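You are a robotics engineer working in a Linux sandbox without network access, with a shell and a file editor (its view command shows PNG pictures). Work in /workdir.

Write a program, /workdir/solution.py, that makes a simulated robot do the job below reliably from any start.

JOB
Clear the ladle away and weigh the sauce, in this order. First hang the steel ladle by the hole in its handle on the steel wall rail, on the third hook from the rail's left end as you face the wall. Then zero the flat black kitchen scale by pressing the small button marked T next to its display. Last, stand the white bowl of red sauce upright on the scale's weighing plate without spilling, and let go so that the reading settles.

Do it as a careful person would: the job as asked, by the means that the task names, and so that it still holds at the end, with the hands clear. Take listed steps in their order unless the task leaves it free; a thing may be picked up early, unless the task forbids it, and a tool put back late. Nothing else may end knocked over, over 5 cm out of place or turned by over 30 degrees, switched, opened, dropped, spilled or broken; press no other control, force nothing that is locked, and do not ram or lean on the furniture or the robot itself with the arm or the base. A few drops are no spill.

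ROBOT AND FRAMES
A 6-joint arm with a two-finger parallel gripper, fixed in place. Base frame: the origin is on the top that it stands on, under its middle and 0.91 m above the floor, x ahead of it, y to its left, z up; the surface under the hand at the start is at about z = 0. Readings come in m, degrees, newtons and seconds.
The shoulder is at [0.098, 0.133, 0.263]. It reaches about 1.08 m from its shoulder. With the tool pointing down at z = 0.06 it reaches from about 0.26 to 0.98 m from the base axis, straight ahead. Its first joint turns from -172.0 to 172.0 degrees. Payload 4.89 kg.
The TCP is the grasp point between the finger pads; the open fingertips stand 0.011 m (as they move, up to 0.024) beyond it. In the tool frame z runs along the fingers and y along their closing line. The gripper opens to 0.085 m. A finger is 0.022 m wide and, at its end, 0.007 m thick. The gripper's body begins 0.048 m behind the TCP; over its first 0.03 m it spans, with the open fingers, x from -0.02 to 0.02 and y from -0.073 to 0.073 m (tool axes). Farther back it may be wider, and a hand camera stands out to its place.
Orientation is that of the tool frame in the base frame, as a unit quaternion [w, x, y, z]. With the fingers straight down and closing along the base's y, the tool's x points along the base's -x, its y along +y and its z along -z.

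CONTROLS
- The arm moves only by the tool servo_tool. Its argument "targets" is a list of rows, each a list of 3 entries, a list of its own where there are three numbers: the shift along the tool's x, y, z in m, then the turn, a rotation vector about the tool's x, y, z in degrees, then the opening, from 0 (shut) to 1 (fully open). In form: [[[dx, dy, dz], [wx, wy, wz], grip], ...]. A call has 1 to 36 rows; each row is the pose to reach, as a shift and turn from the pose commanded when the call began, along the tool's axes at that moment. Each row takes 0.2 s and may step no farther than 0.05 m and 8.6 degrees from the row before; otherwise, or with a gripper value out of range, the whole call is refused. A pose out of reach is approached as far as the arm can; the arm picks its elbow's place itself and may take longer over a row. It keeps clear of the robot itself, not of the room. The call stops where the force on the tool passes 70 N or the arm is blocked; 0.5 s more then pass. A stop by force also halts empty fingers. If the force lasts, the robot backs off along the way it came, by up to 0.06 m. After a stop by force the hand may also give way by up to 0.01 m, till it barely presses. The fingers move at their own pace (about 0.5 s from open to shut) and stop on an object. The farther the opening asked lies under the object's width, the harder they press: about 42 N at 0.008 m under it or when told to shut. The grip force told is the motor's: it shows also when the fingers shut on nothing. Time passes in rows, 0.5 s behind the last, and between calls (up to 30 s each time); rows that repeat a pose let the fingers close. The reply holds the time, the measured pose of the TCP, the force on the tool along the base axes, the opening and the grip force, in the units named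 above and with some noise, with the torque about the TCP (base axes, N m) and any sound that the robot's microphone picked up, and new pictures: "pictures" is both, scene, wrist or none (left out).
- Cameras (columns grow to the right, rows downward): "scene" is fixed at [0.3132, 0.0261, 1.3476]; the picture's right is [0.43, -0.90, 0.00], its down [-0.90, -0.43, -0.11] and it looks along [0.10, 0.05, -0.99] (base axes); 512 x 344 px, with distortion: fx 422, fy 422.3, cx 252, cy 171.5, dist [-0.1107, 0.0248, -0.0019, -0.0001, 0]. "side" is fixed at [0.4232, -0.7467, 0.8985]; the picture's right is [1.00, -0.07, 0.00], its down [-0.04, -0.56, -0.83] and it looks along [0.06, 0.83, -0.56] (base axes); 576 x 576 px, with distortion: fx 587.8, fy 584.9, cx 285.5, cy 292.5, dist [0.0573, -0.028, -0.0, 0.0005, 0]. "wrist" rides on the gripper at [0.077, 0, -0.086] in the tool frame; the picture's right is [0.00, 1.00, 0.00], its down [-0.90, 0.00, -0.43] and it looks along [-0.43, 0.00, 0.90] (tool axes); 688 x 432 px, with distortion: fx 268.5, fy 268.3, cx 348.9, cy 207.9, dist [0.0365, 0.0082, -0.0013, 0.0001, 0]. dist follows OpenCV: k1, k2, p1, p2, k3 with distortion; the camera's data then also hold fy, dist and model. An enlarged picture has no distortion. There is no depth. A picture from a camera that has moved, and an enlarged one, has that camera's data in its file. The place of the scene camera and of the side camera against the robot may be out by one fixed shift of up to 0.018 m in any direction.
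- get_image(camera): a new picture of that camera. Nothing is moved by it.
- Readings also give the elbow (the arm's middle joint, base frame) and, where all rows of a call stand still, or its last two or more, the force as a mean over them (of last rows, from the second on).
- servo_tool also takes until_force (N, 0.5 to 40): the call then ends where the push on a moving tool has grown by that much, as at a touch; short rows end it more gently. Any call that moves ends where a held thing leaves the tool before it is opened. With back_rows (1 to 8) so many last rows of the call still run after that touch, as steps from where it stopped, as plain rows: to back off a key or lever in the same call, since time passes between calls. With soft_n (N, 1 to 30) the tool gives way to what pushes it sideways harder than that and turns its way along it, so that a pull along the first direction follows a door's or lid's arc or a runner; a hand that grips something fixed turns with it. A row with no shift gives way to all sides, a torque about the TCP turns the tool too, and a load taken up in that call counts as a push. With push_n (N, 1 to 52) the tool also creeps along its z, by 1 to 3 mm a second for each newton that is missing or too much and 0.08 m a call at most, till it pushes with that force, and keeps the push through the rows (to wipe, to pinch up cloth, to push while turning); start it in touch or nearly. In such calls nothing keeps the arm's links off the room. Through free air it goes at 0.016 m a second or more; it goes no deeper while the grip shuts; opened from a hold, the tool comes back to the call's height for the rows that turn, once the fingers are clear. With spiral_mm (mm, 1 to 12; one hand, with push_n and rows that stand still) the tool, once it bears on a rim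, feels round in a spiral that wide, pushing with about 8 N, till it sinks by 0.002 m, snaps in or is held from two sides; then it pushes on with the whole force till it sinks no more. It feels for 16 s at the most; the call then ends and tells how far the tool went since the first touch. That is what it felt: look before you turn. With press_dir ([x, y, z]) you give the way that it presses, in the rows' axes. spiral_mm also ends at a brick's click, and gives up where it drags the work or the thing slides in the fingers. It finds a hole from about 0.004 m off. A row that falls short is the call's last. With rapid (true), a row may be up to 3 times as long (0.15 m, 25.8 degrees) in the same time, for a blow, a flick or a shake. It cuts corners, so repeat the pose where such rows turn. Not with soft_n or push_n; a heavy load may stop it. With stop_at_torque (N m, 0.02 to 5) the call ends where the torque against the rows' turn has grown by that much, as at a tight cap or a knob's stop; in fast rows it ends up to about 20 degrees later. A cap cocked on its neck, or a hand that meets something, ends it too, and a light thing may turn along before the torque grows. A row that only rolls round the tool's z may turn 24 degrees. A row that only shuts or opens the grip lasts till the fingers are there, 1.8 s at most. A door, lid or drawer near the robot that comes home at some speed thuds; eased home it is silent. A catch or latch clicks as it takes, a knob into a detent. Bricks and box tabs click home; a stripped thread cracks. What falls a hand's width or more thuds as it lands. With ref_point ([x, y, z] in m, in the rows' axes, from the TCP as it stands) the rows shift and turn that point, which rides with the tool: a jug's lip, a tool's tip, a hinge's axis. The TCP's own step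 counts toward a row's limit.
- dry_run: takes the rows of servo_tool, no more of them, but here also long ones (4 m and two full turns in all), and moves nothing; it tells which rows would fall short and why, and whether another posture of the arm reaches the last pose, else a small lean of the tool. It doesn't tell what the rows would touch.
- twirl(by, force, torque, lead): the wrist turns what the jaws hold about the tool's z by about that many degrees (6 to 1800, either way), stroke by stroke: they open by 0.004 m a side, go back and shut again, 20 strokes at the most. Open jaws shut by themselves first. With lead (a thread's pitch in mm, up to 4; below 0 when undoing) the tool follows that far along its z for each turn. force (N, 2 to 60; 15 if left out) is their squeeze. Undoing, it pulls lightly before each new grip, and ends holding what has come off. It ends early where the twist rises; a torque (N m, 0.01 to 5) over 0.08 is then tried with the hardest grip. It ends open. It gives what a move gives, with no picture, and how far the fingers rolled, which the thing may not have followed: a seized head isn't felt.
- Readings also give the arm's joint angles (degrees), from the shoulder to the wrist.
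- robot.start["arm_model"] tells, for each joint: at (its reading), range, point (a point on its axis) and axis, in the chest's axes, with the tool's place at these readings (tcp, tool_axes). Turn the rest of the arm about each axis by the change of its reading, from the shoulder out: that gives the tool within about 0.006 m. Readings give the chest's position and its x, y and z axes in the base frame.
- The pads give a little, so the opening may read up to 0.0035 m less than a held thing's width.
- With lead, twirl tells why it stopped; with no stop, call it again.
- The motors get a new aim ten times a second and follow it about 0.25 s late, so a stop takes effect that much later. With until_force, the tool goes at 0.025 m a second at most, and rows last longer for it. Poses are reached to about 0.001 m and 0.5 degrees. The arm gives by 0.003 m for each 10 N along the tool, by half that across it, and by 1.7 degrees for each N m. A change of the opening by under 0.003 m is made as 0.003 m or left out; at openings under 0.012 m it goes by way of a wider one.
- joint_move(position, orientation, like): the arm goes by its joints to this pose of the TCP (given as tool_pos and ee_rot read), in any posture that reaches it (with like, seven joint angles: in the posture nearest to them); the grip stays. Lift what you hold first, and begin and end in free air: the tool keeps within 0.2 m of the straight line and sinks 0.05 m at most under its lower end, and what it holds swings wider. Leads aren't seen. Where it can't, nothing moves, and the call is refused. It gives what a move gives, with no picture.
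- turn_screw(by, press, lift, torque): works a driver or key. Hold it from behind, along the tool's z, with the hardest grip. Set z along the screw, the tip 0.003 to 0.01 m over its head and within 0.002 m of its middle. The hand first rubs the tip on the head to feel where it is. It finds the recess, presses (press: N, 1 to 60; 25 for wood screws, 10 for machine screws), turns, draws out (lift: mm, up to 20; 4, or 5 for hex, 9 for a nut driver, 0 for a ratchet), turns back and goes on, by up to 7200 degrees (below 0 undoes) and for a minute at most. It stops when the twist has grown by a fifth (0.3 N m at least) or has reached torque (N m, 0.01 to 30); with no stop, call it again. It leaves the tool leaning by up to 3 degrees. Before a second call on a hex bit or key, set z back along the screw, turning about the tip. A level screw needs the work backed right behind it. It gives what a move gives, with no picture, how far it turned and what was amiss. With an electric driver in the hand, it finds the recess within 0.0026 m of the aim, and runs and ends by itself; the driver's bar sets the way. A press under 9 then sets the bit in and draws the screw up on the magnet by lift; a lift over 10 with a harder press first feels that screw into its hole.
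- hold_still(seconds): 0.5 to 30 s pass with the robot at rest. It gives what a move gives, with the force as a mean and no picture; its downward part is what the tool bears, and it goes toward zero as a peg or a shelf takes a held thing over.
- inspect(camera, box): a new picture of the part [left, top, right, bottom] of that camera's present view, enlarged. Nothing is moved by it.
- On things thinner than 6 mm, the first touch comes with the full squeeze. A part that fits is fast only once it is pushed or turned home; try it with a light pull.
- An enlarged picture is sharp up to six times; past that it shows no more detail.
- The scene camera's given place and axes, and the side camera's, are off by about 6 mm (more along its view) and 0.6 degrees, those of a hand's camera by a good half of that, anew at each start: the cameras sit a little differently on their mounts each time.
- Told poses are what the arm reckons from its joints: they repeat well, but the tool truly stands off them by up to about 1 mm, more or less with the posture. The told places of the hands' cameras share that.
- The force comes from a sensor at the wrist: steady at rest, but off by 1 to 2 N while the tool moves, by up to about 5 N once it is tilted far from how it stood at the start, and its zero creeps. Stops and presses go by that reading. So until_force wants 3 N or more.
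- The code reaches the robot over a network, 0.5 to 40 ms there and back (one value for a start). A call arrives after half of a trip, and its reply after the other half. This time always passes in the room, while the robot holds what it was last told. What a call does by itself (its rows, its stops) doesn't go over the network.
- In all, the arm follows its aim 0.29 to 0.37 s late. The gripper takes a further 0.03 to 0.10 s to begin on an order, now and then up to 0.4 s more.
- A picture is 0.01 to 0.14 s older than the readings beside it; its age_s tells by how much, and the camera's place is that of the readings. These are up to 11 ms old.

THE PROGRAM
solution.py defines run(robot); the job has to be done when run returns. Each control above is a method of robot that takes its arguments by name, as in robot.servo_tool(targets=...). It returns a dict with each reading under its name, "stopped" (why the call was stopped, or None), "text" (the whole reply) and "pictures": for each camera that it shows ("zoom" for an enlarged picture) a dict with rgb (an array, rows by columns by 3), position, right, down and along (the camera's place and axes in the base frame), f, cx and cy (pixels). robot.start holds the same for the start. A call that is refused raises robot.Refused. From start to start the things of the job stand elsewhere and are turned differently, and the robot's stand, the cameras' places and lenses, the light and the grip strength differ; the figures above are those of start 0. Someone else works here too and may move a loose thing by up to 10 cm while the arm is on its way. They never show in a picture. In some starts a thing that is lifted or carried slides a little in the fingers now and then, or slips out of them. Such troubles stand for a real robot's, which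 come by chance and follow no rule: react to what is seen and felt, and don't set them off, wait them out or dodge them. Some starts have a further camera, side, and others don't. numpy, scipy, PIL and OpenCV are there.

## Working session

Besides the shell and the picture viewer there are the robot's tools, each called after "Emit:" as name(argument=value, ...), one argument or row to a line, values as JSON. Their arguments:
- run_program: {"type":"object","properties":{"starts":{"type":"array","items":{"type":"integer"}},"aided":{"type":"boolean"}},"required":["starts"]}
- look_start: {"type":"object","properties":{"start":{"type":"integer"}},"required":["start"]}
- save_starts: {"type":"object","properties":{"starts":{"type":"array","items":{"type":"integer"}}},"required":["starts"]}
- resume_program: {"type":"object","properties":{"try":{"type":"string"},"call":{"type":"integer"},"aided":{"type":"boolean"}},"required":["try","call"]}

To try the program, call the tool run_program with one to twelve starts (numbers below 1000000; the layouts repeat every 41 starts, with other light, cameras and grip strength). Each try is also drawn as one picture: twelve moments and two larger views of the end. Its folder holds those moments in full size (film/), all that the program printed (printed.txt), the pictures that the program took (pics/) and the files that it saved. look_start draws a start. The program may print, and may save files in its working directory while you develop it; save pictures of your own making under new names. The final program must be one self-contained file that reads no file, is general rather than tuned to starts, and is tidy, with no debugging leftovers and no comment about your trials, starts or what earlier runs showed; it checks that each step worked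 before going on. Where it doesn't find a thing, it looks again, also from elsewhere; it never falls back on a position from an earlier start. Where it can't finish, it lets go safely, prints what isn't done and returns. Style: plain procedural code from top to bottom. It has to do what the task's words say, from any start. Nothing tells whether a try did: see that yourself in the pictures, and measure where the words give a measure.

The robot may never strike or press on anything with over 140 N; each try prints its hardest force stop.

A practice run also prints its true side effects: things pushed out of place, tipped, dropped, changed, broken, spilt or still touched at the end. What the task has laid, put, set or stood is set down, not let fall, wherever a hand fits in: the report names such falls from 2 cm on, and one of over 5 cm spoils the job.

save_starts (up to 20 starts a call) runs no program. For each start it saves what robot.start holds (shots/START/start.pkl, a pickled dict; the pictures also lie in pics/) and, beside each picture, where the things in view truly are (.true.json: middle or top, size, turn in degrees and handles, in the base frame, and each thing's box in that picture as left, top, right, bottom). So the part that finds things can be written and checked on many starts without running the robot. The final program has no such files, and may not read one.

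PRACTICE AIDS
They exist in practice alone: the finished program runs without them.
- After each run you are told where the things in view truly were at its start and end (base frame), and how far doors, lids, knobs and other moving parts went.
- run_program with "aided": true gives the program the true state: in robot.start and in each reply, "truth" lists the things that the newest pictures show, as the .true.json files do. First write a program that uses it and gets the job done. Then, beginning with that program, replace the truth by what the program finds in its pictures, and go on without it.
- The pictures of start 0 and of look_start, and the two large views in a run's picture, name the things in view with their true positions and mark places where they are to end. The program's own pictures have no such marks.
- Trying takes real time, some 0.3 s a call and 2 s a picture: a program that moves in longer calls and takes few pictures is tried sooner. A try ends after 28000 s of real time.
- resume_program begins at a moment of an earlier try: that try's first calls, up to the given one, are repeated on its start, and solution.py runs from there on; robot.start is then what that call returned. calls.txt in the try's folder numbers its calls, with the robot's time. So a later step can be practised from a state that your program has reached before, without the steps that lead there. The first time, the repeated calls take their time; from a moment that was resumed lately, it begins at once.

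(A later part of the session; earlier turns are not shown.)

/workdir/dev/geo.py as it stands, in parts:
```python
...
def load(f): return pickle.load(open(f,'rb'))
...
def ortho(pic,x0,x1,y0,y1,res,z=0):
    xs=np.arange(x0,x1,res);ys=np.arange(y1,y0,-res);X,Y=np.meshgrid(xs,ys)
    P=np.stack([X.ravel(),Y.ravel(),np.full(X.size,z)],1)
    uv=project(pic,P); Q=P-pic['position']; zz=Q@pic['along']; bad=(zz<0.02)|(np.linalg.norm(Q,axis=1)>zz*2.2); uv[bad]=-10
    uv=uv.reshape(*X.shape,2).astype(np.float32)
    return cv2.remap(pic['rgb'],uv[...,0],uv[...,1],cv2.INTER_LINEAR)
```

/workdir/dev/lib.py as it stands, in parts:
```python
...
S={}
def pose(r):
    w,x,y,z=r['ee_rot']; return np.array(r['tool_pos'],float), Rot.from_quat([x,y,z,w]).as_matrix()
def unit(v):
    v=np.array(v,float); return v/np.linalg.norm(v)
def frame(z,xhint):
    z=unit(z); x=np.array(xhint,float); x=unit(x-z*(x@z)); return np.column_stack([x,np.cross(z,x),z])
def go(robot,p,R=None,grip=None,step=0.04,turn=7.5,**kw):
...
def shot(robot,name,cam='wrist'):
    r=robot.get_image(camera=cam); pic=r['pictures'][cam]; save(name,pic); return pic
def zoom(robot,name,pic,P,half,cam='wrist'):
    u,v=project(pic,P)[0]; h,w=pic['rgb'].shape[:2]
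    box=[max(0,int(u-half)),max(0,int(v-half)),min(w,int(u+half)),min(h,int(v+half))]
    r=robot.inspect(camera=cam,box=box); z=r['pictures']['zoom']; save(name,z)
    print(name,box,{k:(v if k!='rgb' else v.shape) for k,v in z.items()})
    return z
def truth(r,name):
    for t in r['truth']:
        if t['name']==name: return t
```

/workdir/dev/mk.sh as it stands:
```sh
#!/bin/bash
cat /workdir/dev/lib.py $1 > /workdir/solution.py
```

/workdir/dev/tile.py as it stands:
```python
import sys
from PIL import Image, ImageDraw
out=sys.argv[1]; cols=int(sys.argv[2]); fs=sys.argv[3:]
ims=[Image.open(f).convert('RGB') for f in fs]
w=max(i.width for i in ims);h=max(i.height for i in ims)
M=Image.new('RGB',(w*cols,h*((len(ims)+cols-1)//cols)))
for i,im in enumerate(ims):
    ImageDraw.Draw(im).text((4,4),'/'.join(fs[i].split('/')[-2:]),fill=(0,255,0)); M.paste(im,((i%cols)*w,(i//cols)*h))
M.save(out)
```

View /workdir/dev/a.png

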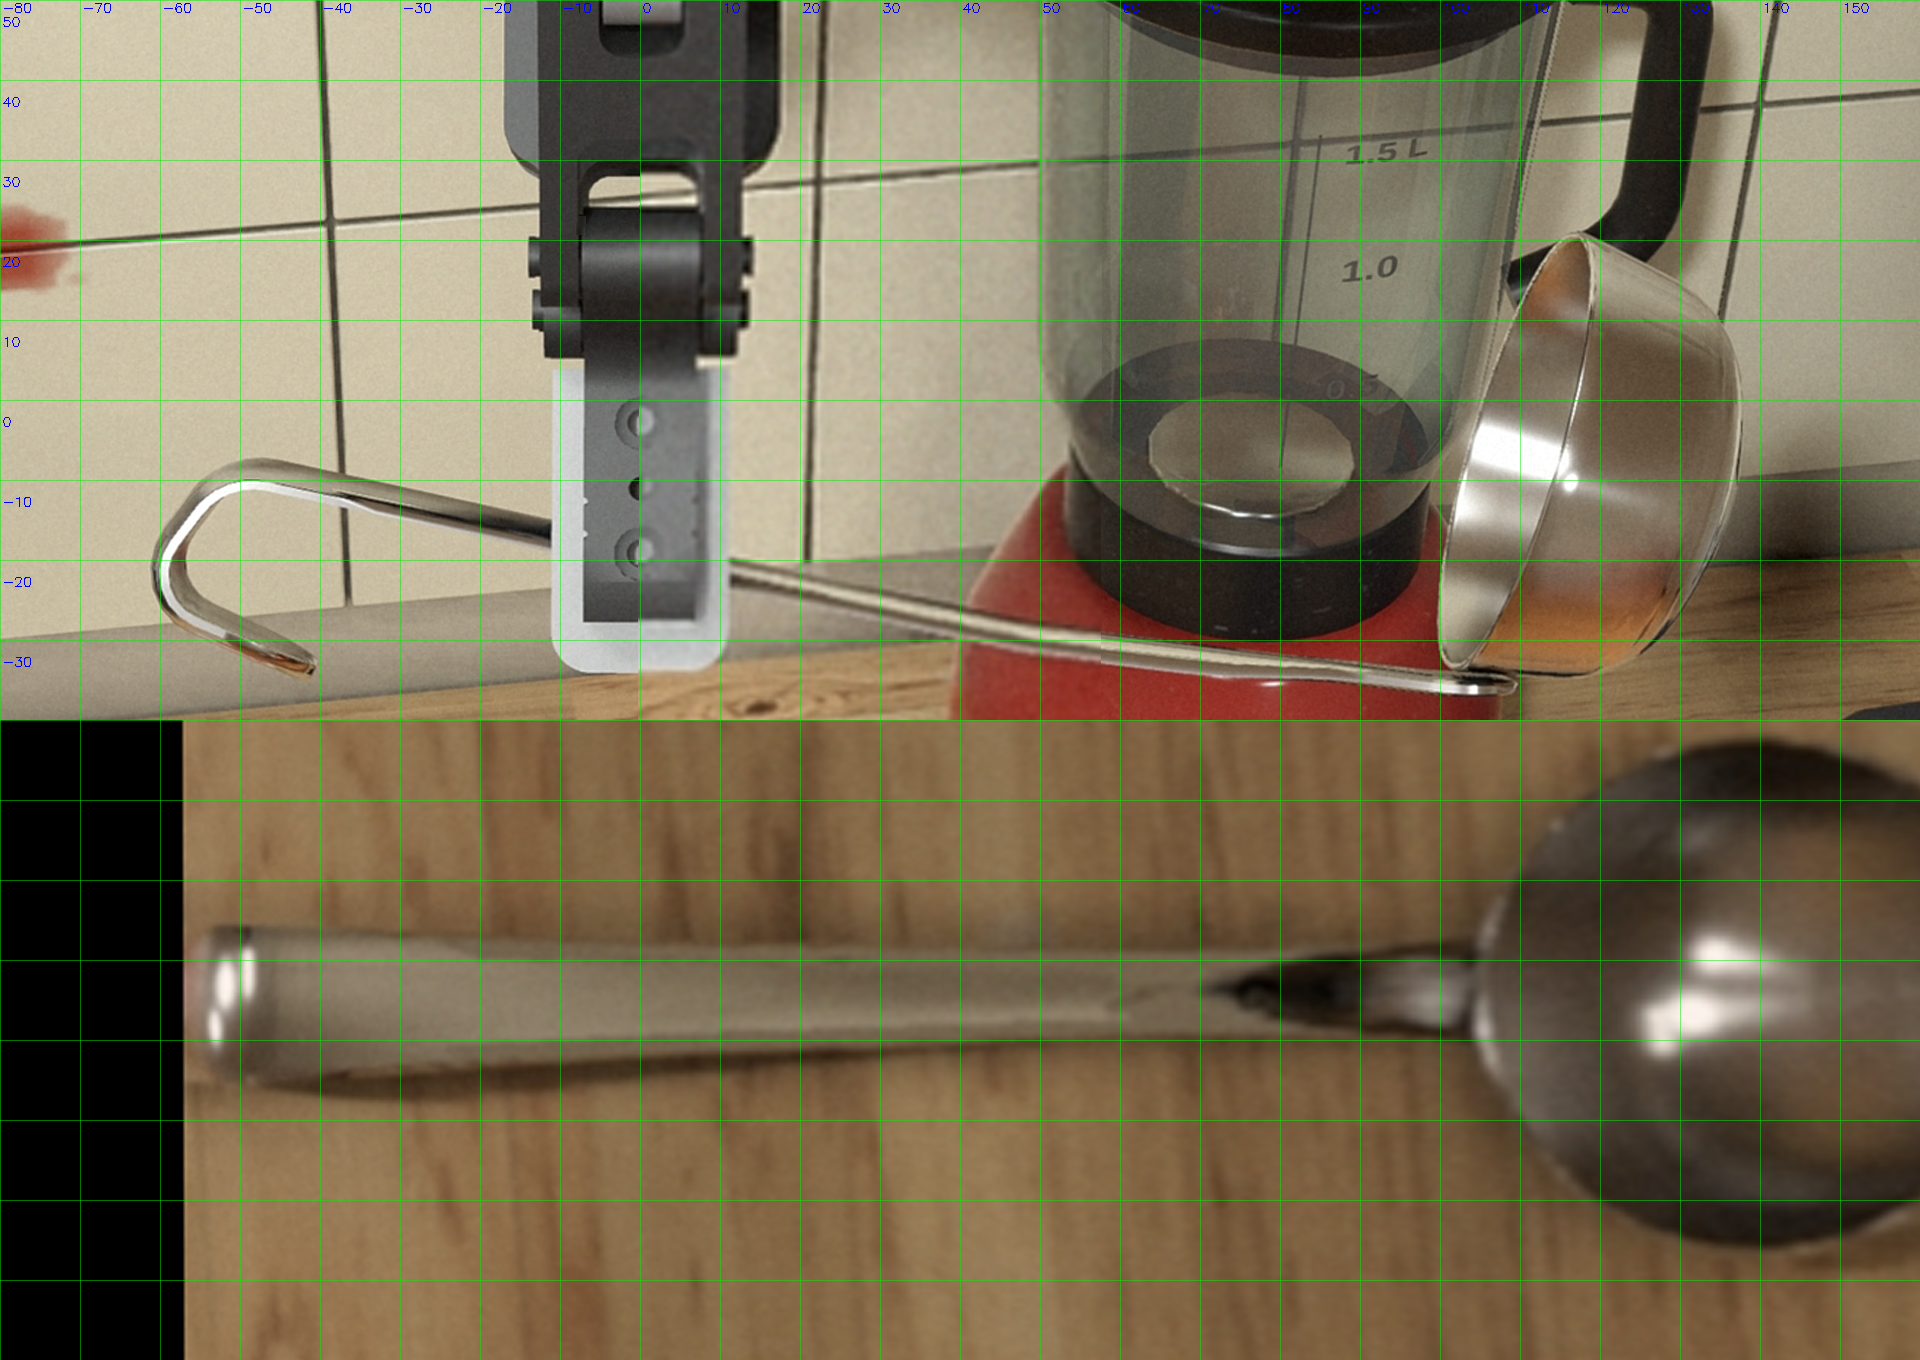

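```bash
cd /workdir; cat > dev/e4.py <<'E'
def rv(axis,deg): return Rot.from_rotvec(unit(axis)*np.radians(deg)).as_matrix()
def run(robot):
    S['r']=robot.start
    H=np.array(truth(robot.start,'third utensil rail hook')['top'])
    D=frame([0,0,-1],[-1,0,0])
    go(robot,[0.38,-0.1,0.25],D)
    def lad(tag=''):
        r=robot.get_image(camera='wrist'); L=truth(r,'sauce ladle'); 
        c=np.array(L['centre']); a=np.radians(L['yaw']); d=np.array([np.cos(a),np.sin(a),0]); p,R=pose(S['r'])
        print(tag,L['centre'],L['yaw'],L['tilt'],L['handles'],'in tool',np.round((c-p)@R*1000),np.round((np.array(L['handles'][0])-p)@R*1000))
        return c,d,np.array(L['handles'][0])
    for h in (0.12,0.06):
        c,d,g=lad(); R=frame([0,0,-1],-d)
        go(robot,g+[0,0,h],R,grip=0.6)
    c,d,g=lad()
    go(robot,[g[0],g[1],0.032],R)
    go(robot,[g[0],g[1],0.032],R,grip=0)
    r=robot.hold_still(seconds=0.5)
    go(robot,[g[0],g[1],0.06],R)
    st=np.array([0.5,0.1,0.06]); 
    go(robot,(st+[g[0],g[1],0.06])/2,frame([0,0,-1],[-1,0,0]))
    R=frame([0,0,-1],[0,1,0]); go(robot,st,R)
    R2=rv([0,1,0],25)@R
    go(robot,[st[0],st[1],0.032],R2,step=0.01); lad('before release')
    go(robot,[st[0],st[1],0.032],R2,grip=0.3); lad('open a bit')
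    go(robot,[st[0],st[1],0.04],R2,grip=0.6); lad('open')
    go(robot,[st[0],st[1],0.12],R); 
    for k in range(4):
        c,d,g=lad('rest'); S['r']=robot.hold_still(seconds=0.7)
    pic=shot(robot,'r0'); zoom(robot,'r0z',pic,c,130)
    # handle direction
    d2=unit(d); b=np.radians(20)
    z=np.array([0,0,-1])*np.cos(b)+d2*np.sin(b)
    R=frame(z,-d2); g=g+d2*0.01
    p=np.array([g[0],g[1],0.029])-d2*0.005
    go(robot,p-0.06*z,R,grip=0.5)
    go(robot,p,R,step=0.015); lad('around'); shot(robot,'g0')
    go(robot,p,R,grip=0); S['r']=r=robot.hold_still(seconds=0.7); print(r['width'],r['gripper_force'],r['force']); lad('closed'); shot(robot,'g1')
    go(robot,p+[0,0,0.05],R,step=0.01); r=robot.hold_still(seconds=0.7); print(r['width'],r['gripper_force'],r['force']); lad('lifted'); shot(robot,'g2')
    r=robot.hold_still(seconds=5);  lad('5 s later')
    go(robot,[0.42,0.0,0.25],R)
    Rh=frame([0,np.cos(b),-np.sin(b)],[0,0,1])
    go(robot,[H[0],H[1]-0.15,0.42],Rh); lad('upright'); shot(robot,'h0')
    go(robot,[H[0],H[1]-0.06,0.45],Rh); lad('upright'); pic=shot(robot,'h1'); zoom(robot,'h1z',pic,H,100)
    sp=shot(robot,'side','side'); zoom(robot,'sidez',sp,H+[0,-0.05,-0.05],70,'side')
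E
dev/mk.sh dev/e4.py
```

```text
(no output)
```

Emit:
run_program(
  starts=[9],
  aided=true,
)

```text
start 9: the program ran to its end; ended at 56 s after 53 calls; force stops 0; side effects: ladle is still touched; picture: runs/008_start9/film.png
truly, at the start (base frame, m): sauce ladle middle [0.426, 0.146, 0.03], turned -139.0 degrees; third utensil rail hook top [0.4, 0.289, 0.515], turned 0.0 degrees; kitchen scale tare button middle [0.868, -0.186, 0.019], slid to -0.0 (shut 0.0, open 0.002); small bowl middle [0.571, -0.067, 0.034], turned 166.0 degrees; kitchen scale pan top [0.813, -0.082, 0.018], turned 0.0 degrees; left wall cupboard door middle [0.65, 0.027, 0.969], turned to 0.0 degrees (shut 0.0, open 108.0)
truly, at the end (base frame, m): sauce ladle middle [0.419, 0.236, 0.419], turned -10.0 degrees; third utensil rail hook top [0.4, 0.289, 0.515], turned 0.0 degrees; kitchen scale tare button middle [0.868, -0.186, 0.019], slid to -0.0 (shut 0.0, open 0.002); small bowl middle [0.569, -0.102, 0.034], turned -168.0 degrees; kitchen scale pan top [0.813, -0.082, 0.018], turned 0.0 degrees; blender lid middle [0.8, 0.208, 0.362], turned 0.0 degrees
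truly, parts that move: kitchen scale tare button slides from 0 (shut) to 2 (open) mm: -0 at the start, -0 to -0 on the way, -0 at the end; left wall cupboard door turns from 0 (shut) to 108 (open) degrees: 0 at the start, 0 to 0 on the way, 0 at the end; top kitchen unit drawer slides from 0 (shut) to 475 (open) mm: 0 at the start, 0 to 0 on the way, 0 at the end; blender drive turns from 0 (shut) to 180 (open) degrees: -0 at the start, -0 to -0 on the way, -0 at the end; blender speed dial turns from 0 (shut) to 120 (open) degrees: 0 at the start, 0 to 0 on the way, 0 at the end; second kitchen unit drawer slides from 0 (shut) to 475 (open) mm: 0 at the start, 0 to 0 on the way, 0 at the end; spray bottle trigger turns from 0 (shut) to 20 (open) degrees: -0 at the start, -0 to -0 on the way, -0 at the end
.]
r0z [231, 109, 491, 369] {'position': array([0.4995, 0.1755, 0.2064]), 'right': array([ 1.e+00, -3.e-03, -6.e-04]), 'down': array([-0.0025, -0.9046,  0.4264]), 'along': array([-0.0018, -0.4264, -0.9046]), 'f': 451.2, 'cx': 324.2, 'cy': 165.2, 'age_s': 0.04, 'rgb': (433, 688, 3)}
go [0.4995 0.1155 0.0854] err mm [0.1 0.4 0.5] deg 0.4 q [8.2, 22.5, 0.0, 127.3, 147.8, 109.8, 96.8] F [-0.3, -1.2, -0.2] w 0.0429 stop None
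go [0.5002 0.095  0.029 ] err mm [ 0.1 -0.2 -0.1] deg 0.15 q [5.6, 31.0, 0.0, 129.1, 158.8, 110.0, 93.8] F [-0.3, -0.5, 0.3] w 0.0429 stop None
around [0.509, 0.062, 0.025] -88.0 56 [[0.5, 0.1, 0.017]] in tool [-30.   7.  15.] [ 9. -0.  9.]
go [0.5002 0.095  0.029 ] err mm [ 0.  -0.2 -0.1] deg 0.15 q [5.6, 31.0, 0.0, 129.1, 158.8, 109.9, 93.7] F [-0.7, -0.6, -0.2] w 0.0035 stop None
0.0035 32.4 [-0.5, -0.7, -0.3]
closed [0.521, 0.066, 0.021] -76.0 93 [[0.501, 0.1, 0.016]] in tool [-25.  20.  18.] [ 9.  1. 10.]
go [0.5002 0.095  0.079 ] err mm [ 0.1 -0.2 -0.2] deg 0.61 q [5.8, 23.3, 0.0, 128.2, 149.6, 110.2, 94.4] F [-0.3, -0.9, -1.8] w 0.0035 stop None
0.0035 32.5 [-0.5, -0.9, -1.8]
lifted [0.521, 0.065, 0.07] -76.0 93 [[0.502, 0.1, 0.066]] in tool [-25.  20.  19.] [ 9.  2. 10.]
5 s later [0.521, 0.065, 0.07] -76.0 93 [[0.502, 0.1, 0.066]] in tool [-25.  20.  19.] [ 9.  2. 10.]
go [0.42 0.   0.25] err mm [-0.8 -0.3 -0.2] deg 0.13 q [-8.5, -12.5, 0.0, 134.4, 125.6, 109.5, 78.7] F [0.1, -0.7, -1.9] w 0.0035 stop None
go [0.4   0.139 0.42 ] err mm [-0.2 -1.3  0.1] deg 0.37 q [-37.2, -14.8, 0.0, 117.4, 43.5, 41.5, 23.8] F [1.7, 0.2, 0.2] w 0.0035 stop None
upright [0.42, 0.145, 0.389] -10.0 78 [[0.401, 0.147, 0.424]] in tool [-27.  20.  17.] [7. 1. 7.]
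go [0.4   0.229 0.45 ] err mm [-0.4  0.5  0.8] deg 0.32 q [-22.9, -19.8, 0.0, 118.0, 51.1, 30.1, 39.0] F [1.5, 0.0, 0.3] w 0.0035 stop None
upright [0.419, 0.236, 0.419] -11.0 79 [[0.401, 0.238, 0.455]] in tool [-28.  20.  17.] [7. 1. 7.]
h1z [250, 0, 450, 168] {'position': array([0.3992, 0.1739, 0.5523]), 'right': array([ 1.0e+00,  7.0e-04, -2.2e-03]), 'down': array([-0.0011, -0.7105, -0.7036]), 'along': array([-0.002 ,  0.7036, -0.7105]), 'f': 713.2, 'cx': 341.1, 'cy': 538.4, 'age_s': 0.045, 'rgb': (433, 688, 3)}
sidez [126, 82, 266, 222] {'position': array([ 0.4512, -0.9433,  1.2479]), 'right': array([ 0.9958, -0.0913,  0.    ]), 'down': array([-0.0634, -0.6917, -0.7194]), 'along': array([ 0.0657,  0.7164, -0.6946]), 'f': 3197.9, 'cx': 655.3, 'cy': 866.8, 'age_s': 0.123, 'rgb': (576, 576, 3)}
```

```bash
cd /workdir/runs/008_start9; grep -v position printed.txt | cut -c1-200 | head -24; python3 ../../dev/tile.py ../../dev/a.png 3 r0z.png g0.png g1.png g2.png h0.png h1.png h1z.png sidez.png side.png
```

```text
go [ 0.38 -0.1   0.25] err mm [-0.4  1.   0. ] deg 0.11 q [-40.9, -20.2, 0.0, 135.8, 115.6, 90.0, -40.9] F [-0.3, 0.2, 0.7] w 0.0853 stop None
 [0.426, 0.146, 0.03] -139.0 0 [[0.456, 0.171, 0.019]] in tool [-46. 245. 220.] [-76. 270. 232.]
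go [0.456 0.171 0.139] err mm [ 0.2 -0.3 -0.7] deg 0.2 q [5.2, 8.3, 0.0, 132.2, 140.4, 89.9, 144.1] F [-0.1, -0.4, 0.6] w 0.0513 stop None
 [0.426, 0.146, 0.03] -139.0 0 [[0.456, 0.171, 0.019]] in tool [-39.  -1. 108.] [  0.  -0. 119.]
go [0.456 0.171 0.079] err mm [-0.4 -0.8  0.4] deg 0.38 q [5.3, 17.4, 0.0, 135.0, 152.6, 90.2, 144.2] F [0.0, -0.1, 0.4] w 0.0513 stop None
 [0.426, 0.146, 0.03] -139.0 0 [[0.456, 0.171, 0.019]] in tool [-38.  -2.  49.] [ 1. -1. 60.]
go [0.456 0.171 0.032] err mm [ 0.4 -0.4 -0.1] deg 0.43 q [5.2, 25.8, 0.0, 135.5, 161.1, 89.9, 144.6] F [-0.1, 0.2, 0.3] w 0.0513 stop None
go [0.456 0.171 0.032] err mm [-0.1  0.5  0.1] deg 0.27 q [5.3, 25.8, 0.0, 135.5, 161.1, 89.9, 144.1] F [0.1, 0.0, 0.2] w 0.0165 stop None
go [0.456 0.171 0.06 ] err mm [-0.5  0.3 -0.1] deg 0.47 q [5.4, 20.8, 0.0, 135.5, 156.6, 90.1, 144.2] F [-0.1, -0.1, -1.3] w 0.0165 stop None
go [0.478  0.1355 0.06  ] err mm [ 0.5  0.1 -0.1] deg 0.53 q [0.3, 21.5, 0.0, 133.8, 155.3, 90.2, 0.8] F [-0.3, 0.7, -1.1] w 0.0165 stop None
go [0.5  0.1  0.06] err mm [ 0.4 -0.2 -0.7] deg 0.3 q [-4.6, 22.5, 0.0, 132.1, 154.7, 89.8, 85.2] F [-0.2, 0.3, -0.7] w 0.0165 stop None
go [0.5   0.1   0.032] err mm [-0.4 -0.4  1.3] deg 0.33 q [-3.5, 32.4, 0.0, 114.1, 121.5, 91.8, 86.8] F [-0.1, -0.9, 1.9] w 0.0165 stop None
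before release [0.498, 0.06, 0.03] -90.0 28 [[0.494, 0.099, 0.021]] in tool [-40.  -0.   4.] [-1.  0. 14.]
go [0.5   0.1   0.032] err mm [ 0.2  0.6 -1. ] deg 0.5 q [-3.7, 32.8, 0.0, 113.9, 121.5, 91.2, 86.4] F [-0.4, -0.6, 0.7] w 0.0261 stop None
open a bit [0.509, 0.062, 0.025] -88.0 56 [[0.5, 0.1, 0.017]] in tool [-39.  10.   1.] [-1.  6. 13.]
go [0.5  0.1  0.04] err mm [-0.2 -0.1  0.2] deg 0.33 q [-3.5, 31.6, 0.0, 114.0, 120.6, 91.8, 86.9] F [0.3, -0.3, -0.8] w 0.0508 stop None
open [0.509, 0.062, 0.025] -88.0 56 [[0.5, 0.1, 0.017]] in tool [-38.  15.  10.] [ 0. 10. 21.]
go [0.5  0.1  0.12] err mm [-0.1 -0.6 -0.1] deg 0.23 q [-4.6, 13.2, 0.0, 130.2, 143.4, 89.9, 85.6] F [-0.1, -0.6, -0.6] w 0.0508 stop None
rest [0.509, 0.062, 0.025] -88.0 56 [[0.5, 0.1, 0.017]] in tool [-38.   9.  95.] [  0.   0. 103.]
rest [0.509, 0.062, 0.025] -88.0 56 [[0.5, 0.1, 0.017]] in tool [-38.   9.  95.] [  0.   0. 103.]
rest [0.509, 0.062, 0.025] -88.0 56 [[0.5, 0.1, 0.017]] in tool [-38.   9.  95.] [  0.   0. 103.]
rest [0.509, 0.062, 0.025] -88.0 56 [[0.5, 0.1, 0.017]] in tool [-38.   9.  95.] [  0.   0. 103.]
go [0.4995 0.1155 0.0854] err mm [0.1 0.4 0.5] deg 0.4 q [8.2, 22.5, 0.0, 127.3, 147.8, 109.8, 96.8] F [-0.3, -1.2, -0.2] w 0.0429 stop None
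go [0.5002 0.095  0.029 ] err mm [ 0.1 -0.2 -0.1] deg 0.15 q [5.6, 31.0, 0.0, 129.1, 158.8, 110.0, 93.8] F [-0.3, -0.5, 0.3] w 0.0429 stop None
```

View /workdir/dev/a.png

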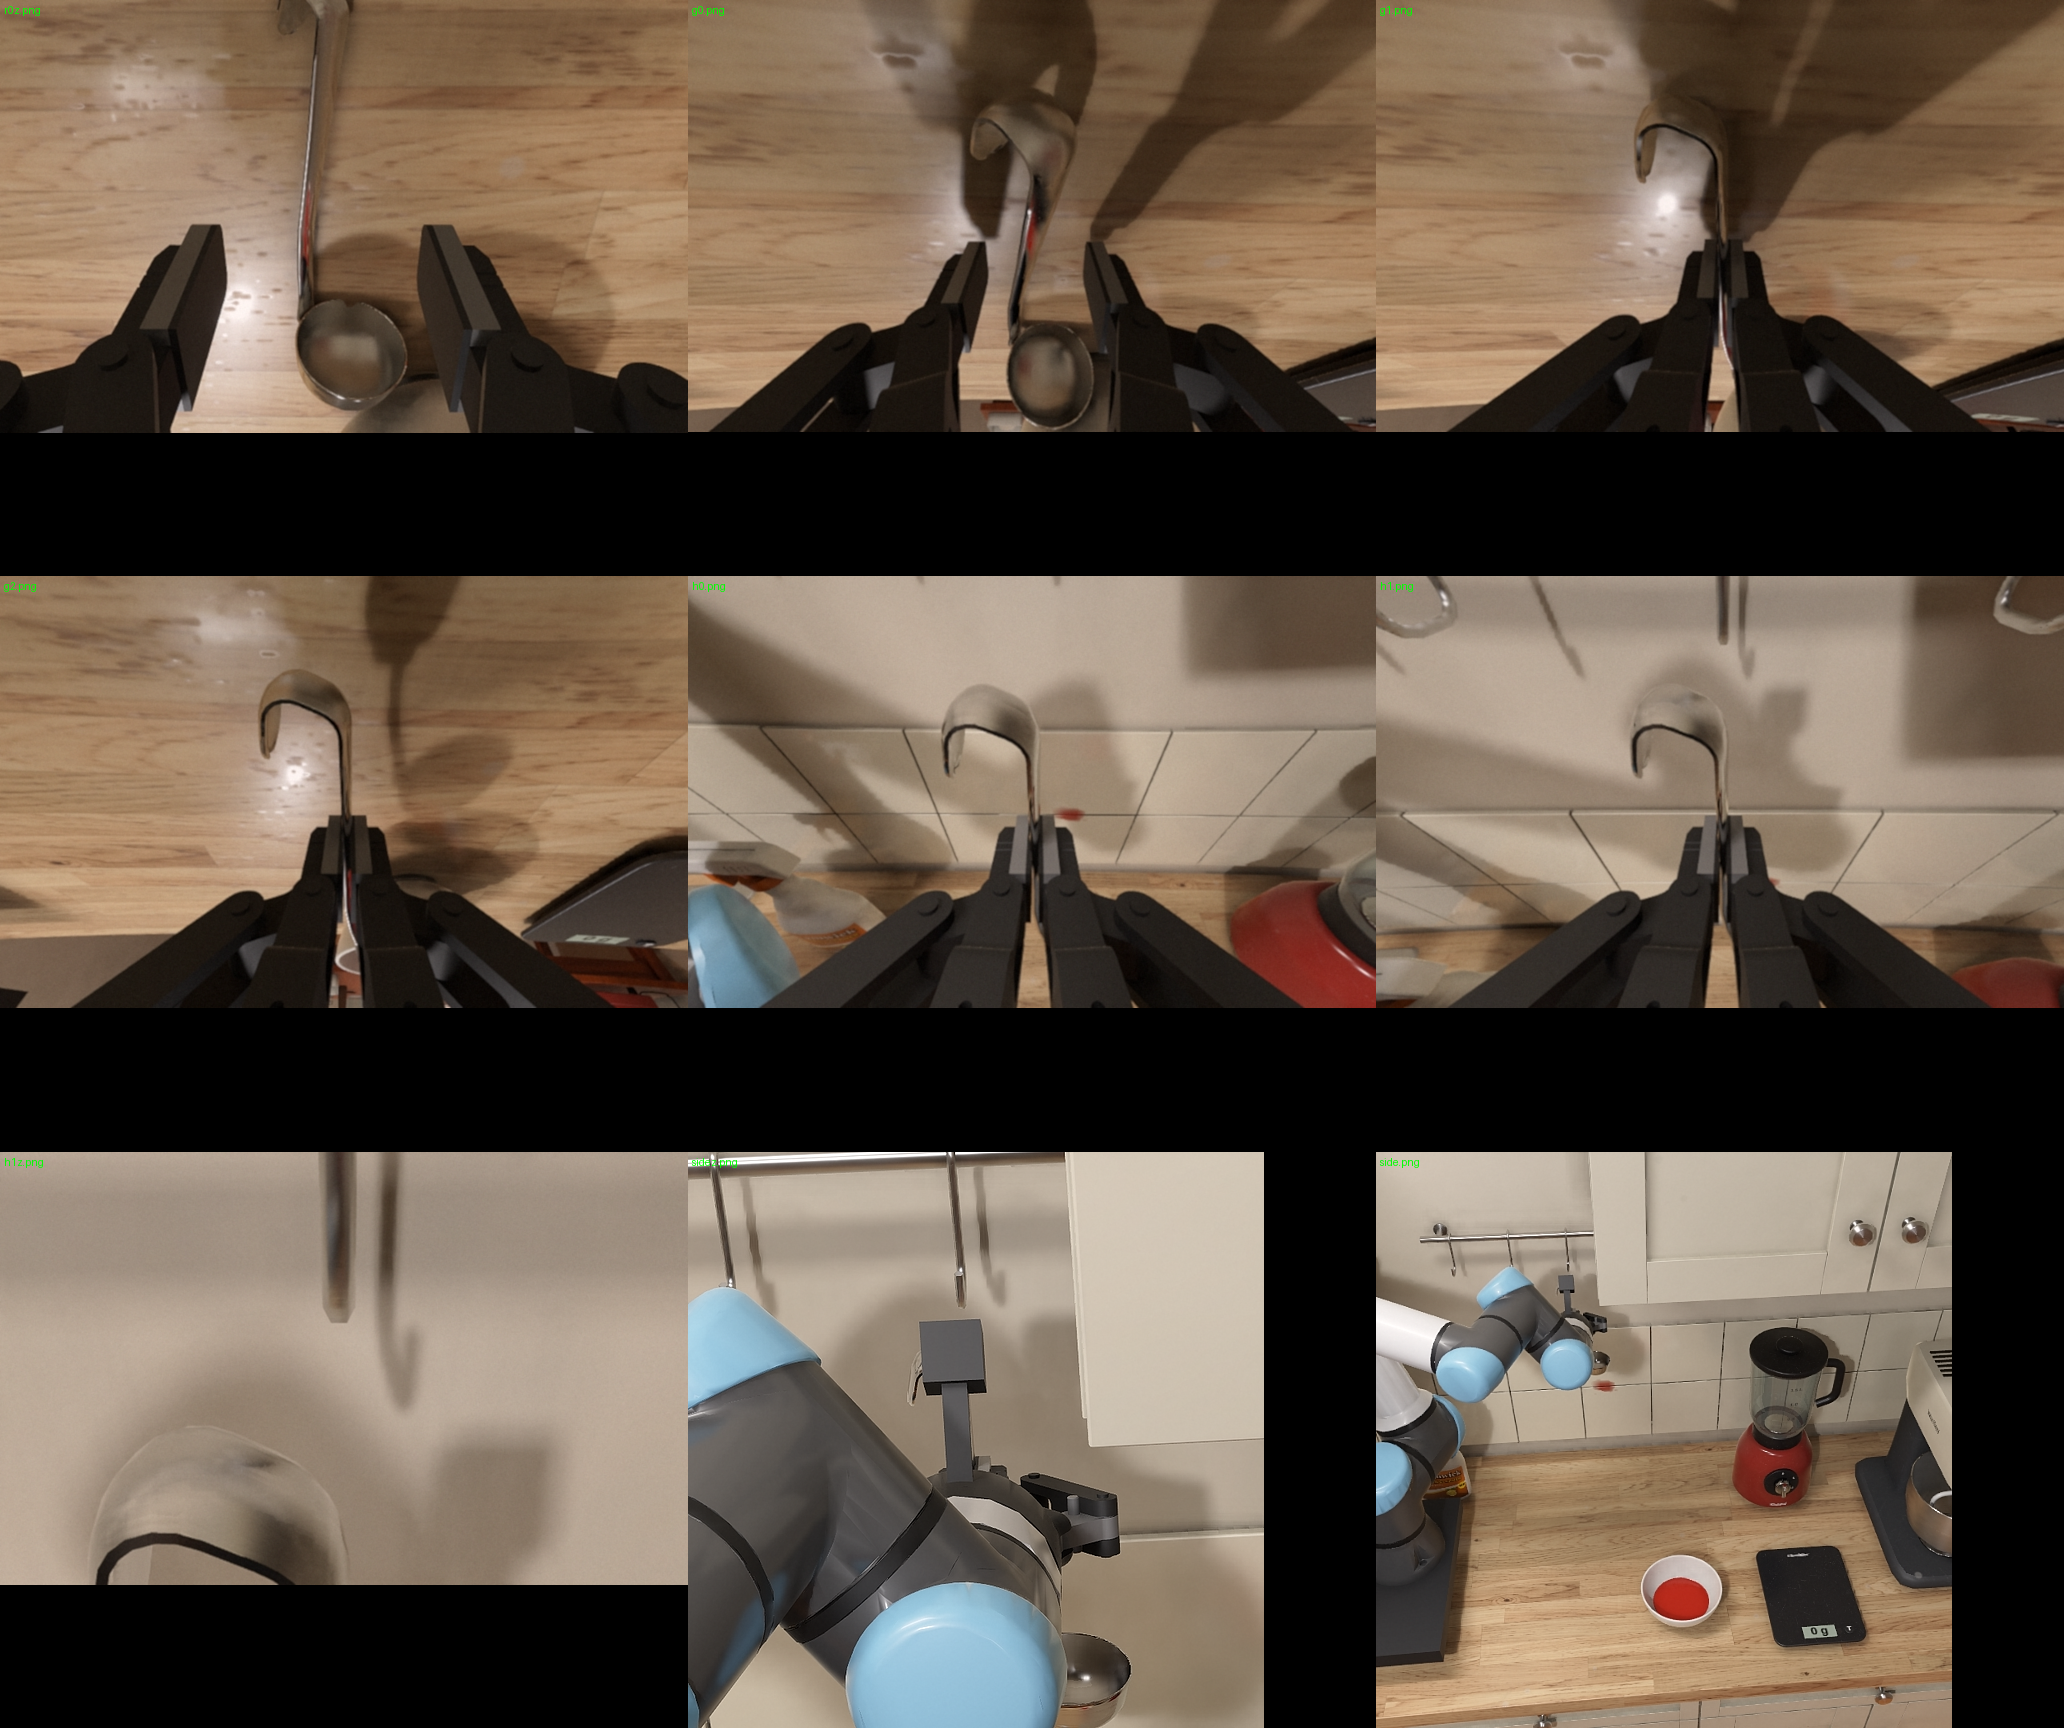

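```bash
cd /workdir; cat > dev/room.py <<'E'
import sys; sys.path.insert(0,'/workdir/dev')
from geo import *
import glob,time
def truths(s):
    T={}
    for f in glob.glob(f'/workdir/shots/{s}/pics/*.true.json'):
        for t in json.load(open(f))['things']: T[t['name']]=t
    return T
def true_room(s):
    T=truths(s); th=np.radians(T['kitchen scale pan']['yaw']); H=np.array(T['third utensil rail hook']['top']); return th,H
def find_counter(pics):
    res=0.005; half=1.1; n=int(2*half/res)
    votes=np.zeros((720,n*2))
    for pic in pics:
        im=ortho(pic,-half,half,-half,half,res).astype(np.float32)
        ok=cv2.erode((im.max(2)>35).astype(np.uint8),np.ones((7,7)))>0
        im=cv2.GaussianBlur(im,(0,0),1.2)+4
        red=np.log(im[...,0]/im[...,2])
        gx=-cv2.Sobel(red,cv2.CV_32F,1,0)/8; gy=cv2.Sobel(red,cv2.CV_32F,0,1)/8
        g=np.hypot(gx,gy); i,j=np.nonzero(ok&(g>0.02))
        x=-half+j*res;y=half-i*res; w=np.minimum(g[i,j],0.06)/0.06
        a=np.round(np.degrees(np.arctan2(gy[i,j],gx[i,j]))*2).astype(int)
        for k in range(-24,25):
            b=(a+k)%720; an=np.radians(b/2)
            np.add.at(votes,(b,np.round((x*np.cos(an)+y*np.sin(an))/res).astype(int)+n),w)
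    votes=cv2.GaussianBlur(votes,(0,0),sigmaX=1.2,sigmaY=0.5)
    D=int(round(0.62/res))
    front=np.roll(votes,D,1)
    sc=np.sqrt(votes)+np.sqrt(front); sc[:,:n+20]=0; sc[:,n+D:]=0
    b,c=np.unravel_index(sc.argmax(),sc.shape)
    s2=sc.copy(); s2[np.ix_(np.arange(b-16,b+17)%720,np.arange(c-12,c+13))]=0
    return b/2,(c-n)*res,sc.max(),s2.max(),votes[b,c],front[b,c]
if __name__=='__main__':
  for s in range(41):
    d=load(f'shots/{s}/start.pkl'); th,H=true_room(s); nrm=np.array([-np.sin(th),np.cos(th),0])
    t=time.time()
    o=[]
    for cams in (['wrist'],['wrist','scene']):
        a,c,*r=find_counter([d['pictures'][c] for c in cams]); o+=[a-90-np.degrees(th),(c-H@nrm)*1000,*r]
    print(s,np.round(o,1),round(time.time()-t,1))
E
python3 dev/room.py; grep -l spray shots/*/pics/*.true.json; python3 - <<'E'
import sys; sys.path.insert(0,'/workdir/dev')
from room import *
for s in range(41):
    T=truths(s); th,H=true_room(s); M=Rot.from_euler('z',th).as_matrix(); O=H*[1,1,0]
    f=lambda p:np.round((np.array(p)-O)@M,3)[:2]
    print(s,'base',f([0.06,0,0]),'L',f(T['sauce ladle']['centre']),round((T['sauce ladle']['yaw']-np.degrees(th)+180)%360-180),'B',f(T['small bowl']['centre']),'S',f(T['kitchen scale pan']['top']),[(n,f(T[n]['centre'])) for n in T if 'blender' in n or 'spray' in n])
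E
```

```text
0 [  0.   61.   23.   13.3 118.  146.9   0.5  56.   28.7  16.9 167.3 248.2] 0.4
1 [  0.   61.   20.5  13.5 125.6  85.7   0.   56.   29.6  18.9 194.4 244.8] 0.4
2 [  0.   66.   22.   12.3 103.  141.2   0.5  56.   24.7  15.1 122.2 185.3] 0.3
3 [  0.   56.   21.   13.7 136.7  86.9   0.5  46.   29.5  17.7 188.9 247.3] 0.4
4 [ -0.5  56.   20.6  11.9  81.8 133.5   0.   41.   29.4  18.2 179.6 256.2] 0.5
5 [  0.   56.   20.4  12.3  82.7 127.4   1.   41.   23.7  14.2 132.7 149.2] 0.5
6 [  0.   56.   20.8  12.1  85.9 133.5   1.   46.   27.4  14.4 166.2 209.2] 0.4
7 [  0.   61.   21.4  11.4  89.7 142.    1.   51.   25.2  14.7 121.  203.1] 0.4
8 [  0.5  56.   22.2  13.6 121.9 124.3   1.   51.   29.1  20.1 147.7 288.1] 0.5
9 [  0.   61.   22.8  13.6 115.1 146.    0.   61.   25.7  15.5 115.1 223.4] 0.4
10 [  0.   56.   22.9  13.7 147.6 115.    0.   56.   30.5  17.4 179.7 291.6] 0.6
11 [ -0.5  66.   21.   13.5 125.3  95.5   0.   61.   34.9  19.7 270.2 340.9] 0.5
12 [  0.   66.   22.8  13.3 108.1 155.   -0.5  76.   28.6  17.7 175.8 236.3] 0.4
13 [  0.   61.   22.   12.3 102.6 141.6  -0.5  66.   29.9  15.6 142.6 323.9] 0.4
14 [ -0.5  66.   22.6  12.3 104.6 152.1   0.   61.   28.9  15.3 178.9 241.6] 0.4
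15 [  0.   61.   20.1  12.   89.  113.7   0.   61.   24.7  13.8 162.9 141.8] 0.4
16 [  0.   61.   20.5  12.5  83.5 129.3  -0.5  66.   26.8  15.3 212.6 150.2] 0.4
17 [  0.   66.   22.6  13.2 110.4 146.    0.   66.   30.4  15.8 119.2 377.9] 0.5
18 [  0.   51.   21.9  12.  109.4 130.5  -0.5  61.   27.5  15.7 207.4 171. ] 0.5
19 [ -0.5  61.   20.8  12.5  88.1 129.1   0.5  46.   26.7  15.4 155.4 202.5] 0.5
20 [  0.   56.   22.2  13.3 120.2 127.3   0.   56.   30.9  16.4 197.9 283.3] 0.3
21 [  0.   56.   20.   11.7  80.4 122.9  -1.   71.   22.7  16.1  97.5 165.7] 0.4
22 [  0.   51.   22.1  12.7 109.9 134.3  -0.5  61.   28.   16.2 111.7 303.2] 0.4
23 [  0.   56.   21.4  11.8 101.3 128.6   0.   56.   29.7  16.  122.5 346.3] 0.4
24 [  0.   56.   21.   11.9  92.9 128.6  -0.5  66.   25.8  15.  143.8 192. ] 0.4
25 [  0.   56.   17.2  11.6  56.2  94.1   0.   56.   28.   18.1  96.4 331.3] 0.4
26 [  0.   51.   22.8  13.8 138.4 121.3   0.   51.   29.5  18.4 212.6 222. ] 0.5
27 [  0.   46.3  21.4  12.8  95.8 134.5   0.   51.3  24.6  14.7 142.7 161.1] 0.4
28 [  0.   51.   20.8  11.6  73.8 149.3   1.   41.   24.8  14.4 109.3 205.8] 0.4
29 [  0.   56.   22.   12.5  99.6 144.9  -1.   71.   27.   16.  117.4 260.8] 0.3
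30 [  0.   61.   20.4  12.2 157.9  62.   -0.5  56.   29.5  18.2 279.8 164.3] 0.4
31 [  0.5  51.   21.   12.8 112.5 107.7   0.5  56.   26.   15.7 223.8 122.6] 0.4
32 [  0.   55.9  23.1  13.3 120.6 146.5   0.   55.9  29.8  17.1 207.9 235.2] 0.5
33 [ -0.5  60.8  21.7  11.7 113.3 121.2   0.   60.8  29.8  16.9 231.  214.6] 0.4
34 [  0.   61.   22.3  13.5 131.  118.    0.5  51.   30.9  16.4 154.  340.3] 0.4
35 [  0.5  56.   20.2  13.  120.5  85.4   0.   56.   34.4  18.3 249.1 345. ] 0.4
36 [  0.   56.   20.8  12.2 106.7 109.2   0.5  56.   25.8  14.6 125.6 213.6] 0.3
37 [  0.   56.   21.8  12.1 155.   87.8   0.   61.   26.1  16.8 182.3 158.5] 0.4
38 [  0.   55.9  22.1  13.9 128.3 115.8  -0.5  65.9  25.1  16.7 178.9 137.1] 0.3
39 [  0.   51.   22.6  12.7 104.9 151.7   0.   56.   27.4  15.5 174.9 201.8] 0.4
40 [  0.5  46.   21.9  12.5  96.4 146.6   0.   56.   24.2  15.7 132.9 159.4] 0.3
shots/37/pics/000_scene.true.json
shots/37/pics/000_side.true.json
shots/37/pics/000_wrist.true.json
0 base [-0.34  -0.289] L [-0.096 -0.036] -149 B [-0.056 -0.337] S [ 0.35  -0.308] []
1 base [-0.34  -0.289] L [ 0.163 -0.205] -114 B [ 0.19  -0.487] S [ 0.479 -0.371] []
2 base [-0.34  -0.239] L [ 0.088 -0.148] 75 B [ 0.119 -0.365] S [ 0.35 -0.31] []
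3 base [-0.34  -0.289] L [ 0.13  -0.108] 93 B [ 0.018 -0.469] S [ 0.318 -0.371] []
4 base [-0.34  -0.289] L [ 0.135 -0.146] -113 B [ 0.053 -0.462] S [ 0.304 -0.371] []
5 base [-0.29  -0.339] L [ 0.1   -0.231] 75 B [ 0.106 -0.449] S [ 0.469 -0.371] []
6 base [-0.34  -0.339] L [-0.042 -0.174] -138 B [-0.069 -0.473] S [ 0.309 -0.371] []
7 base [-0.34  -0.289] L [ 0.003 -0.132] 86 B [-0.038 -0.427] S [ 0.384 -0.371] []
8 base [-0.34  -0.289] L [ 0.041 -0.077] -158 B [ 0.043 -0.44 ] S [ 0.407 -0.371] []
9 base [-0.34  -0.289] L [ 0.026 -0.143] -139 B [ 0.171 -0.356] S [ 0.413 -0.371] []
10 base [-0.34  -0.339] L [-0.089 -0.099] -76 B [ 0.04 -0.35] S [ 0.35  -0.294] []
11 base [-0.34  -0.339] L [ 0.07  -0.219] 36 B [ 0.029 -0.471] S [ 0.279 -0.371] []
12 base [-0.34  -0.389] L [-0.149 -0.312] -73 B [ 0.04  -0.329] S [ 0.286 -0.371] []
13 base [-0.34  -0.289] L [ 0.022 -0.324] -66 B [ 0.206 -0.397] S [ 0.395 -0.371] []
14 base [-0.34  -0.289] L [ 0.027 -0.201] 128 B [ 0.036 -0.42 ] S [ 0.291 -0.371] []
15 base [-0.34  -0.289] L [ 0.002 -0.182] 32 B [ 0.109 -0.395] S [ 0.455 -0.371] []
16 base [-0.34  -0.389] L [-0.06 -0.33] -100 B [ 0.086 -0.429] S [ 0.286 -0.371] []
17 base [-0.34  -0.339] L [ 0.097 -0.195] 48 B [ 0.029 -0.415] S [ 0.406 -0.371] []
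18 base [-0.34  -0.339] L [ 0.123 -0.024] -32 B [ 0.211 -0.475] S [ 0.441 -0.371] []
19 base [-0.34  -0.289] L [ 0.122 -0.378] 73 B [-0.044 -0.498] S [ 0.303 -0.371] []
20 base [-0.34  -0.339] L [ 0.125 -0.156] 18 B [-0.035 -0.394] S [ 0.298 -0.371] []
21 base [-0.34  -0.289] L [-0.024 -0.191] -171 B [ 0.002 -0.468] S [ 0.251 -0.371] []
22 base [-0.34  -0.289] L [ 0.151 -0.263] 22 B [ 0.076 -0.462] S [ 0.399 -0.371] []
23 base [-0.29  -0.339] L [ 0.245 -0.365] -93 B [ 0.039 -0.432] S [ 0.448 -0.371] []
24 base [-0.34  -0.339] L [ 0.055 -0.104] -7 B [ 0.071 -0.45 ] S [ 0.35  -0.323] []
25 base [-0.29  -0.289] L [-0.097 -0.056] 0 B [-0.033 -0.47 ] S [ 0.318 -0.371] [('blender lid', array([ 0.4  , -0.081]))]
26 base [-0.29  -0.289] L [ 0.014 -0.161] -64 B [ 0.081 -0.377] S [ 0.35 -0.32] []
27 base [-0.308 -0.296] L [-0.091 -0.06 ] -163 B [ 0.066 -0.356] S [ 0.35  -0.293] []
28 base [-0.29  -0.289] L [-0.024 -0.226] -42 B [ 0.008 -0.491] S [ 0.399 -0.371] []
29 base [-0.34  -0.289] L [ 0.026 -0.154] -87 B [ 0.026 -0.37 ] S [ 0.432 -0.371] []
30 base [-0.34  -0.339] L [ 0.183 -0.221] 142 B [ 0.05  -0.475] S [ 0.35  -0.451] []
31 base [-0.29  -0.339] L [ 0.181 -0.021] 27 B [ 0.111 -0.407] S [ 0.35  -0.313] [('blender lid', array([ 0.4  , -0.081]))]
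32 base [-0.308 -0.397] L [ 0.086 -0.179] -128 B [ 0.157 -0.397] S [ 0.35  -0.446] []
33 base [-0.357 -0.247] L [ 0.035 -0.076] 37 B [-0.048 -0.345] S [ 0.278 -0.371] []
34 base [-0.29  -0.339] L [ 0.199 -0.07 ] 81 B [ 0.051 -0.419] S [ 0.426 -0.371] []
35 base [-0.34  -0.339] L [ 0.049 -0.237] 99 B [-0.073 -0.484] S [ 0.311 -0.371] []
36 base [-0.34  -0.289] L [ 0.128 -0.213] 167 B [ 0.159 -0.392] S [ 0.381 -0.371] []
37 base [-0.34  -0.339] L [ 0.213 -0.206] -107 B [ 0.263 -0.484] S [ 0.467 -0.371] [('spray bottle trigger', array([-0.289, -0.051]))]
38 base [-0.308 -0.397] L [-0.001 -0.158] -148 B [ 0.099 -0.386] S [ 0.35  -0.295] []
39 base [-0.34  -0.289] L [ 0.083 -0.284] 119 B [-0.096 -0.351] S [ 0.3   -0.371] []
40 base [-0.34  -0.289] L [-0.046 -0.194] 1 B [-0.054 -0.323] S [ 0.312 -0.371] []
```

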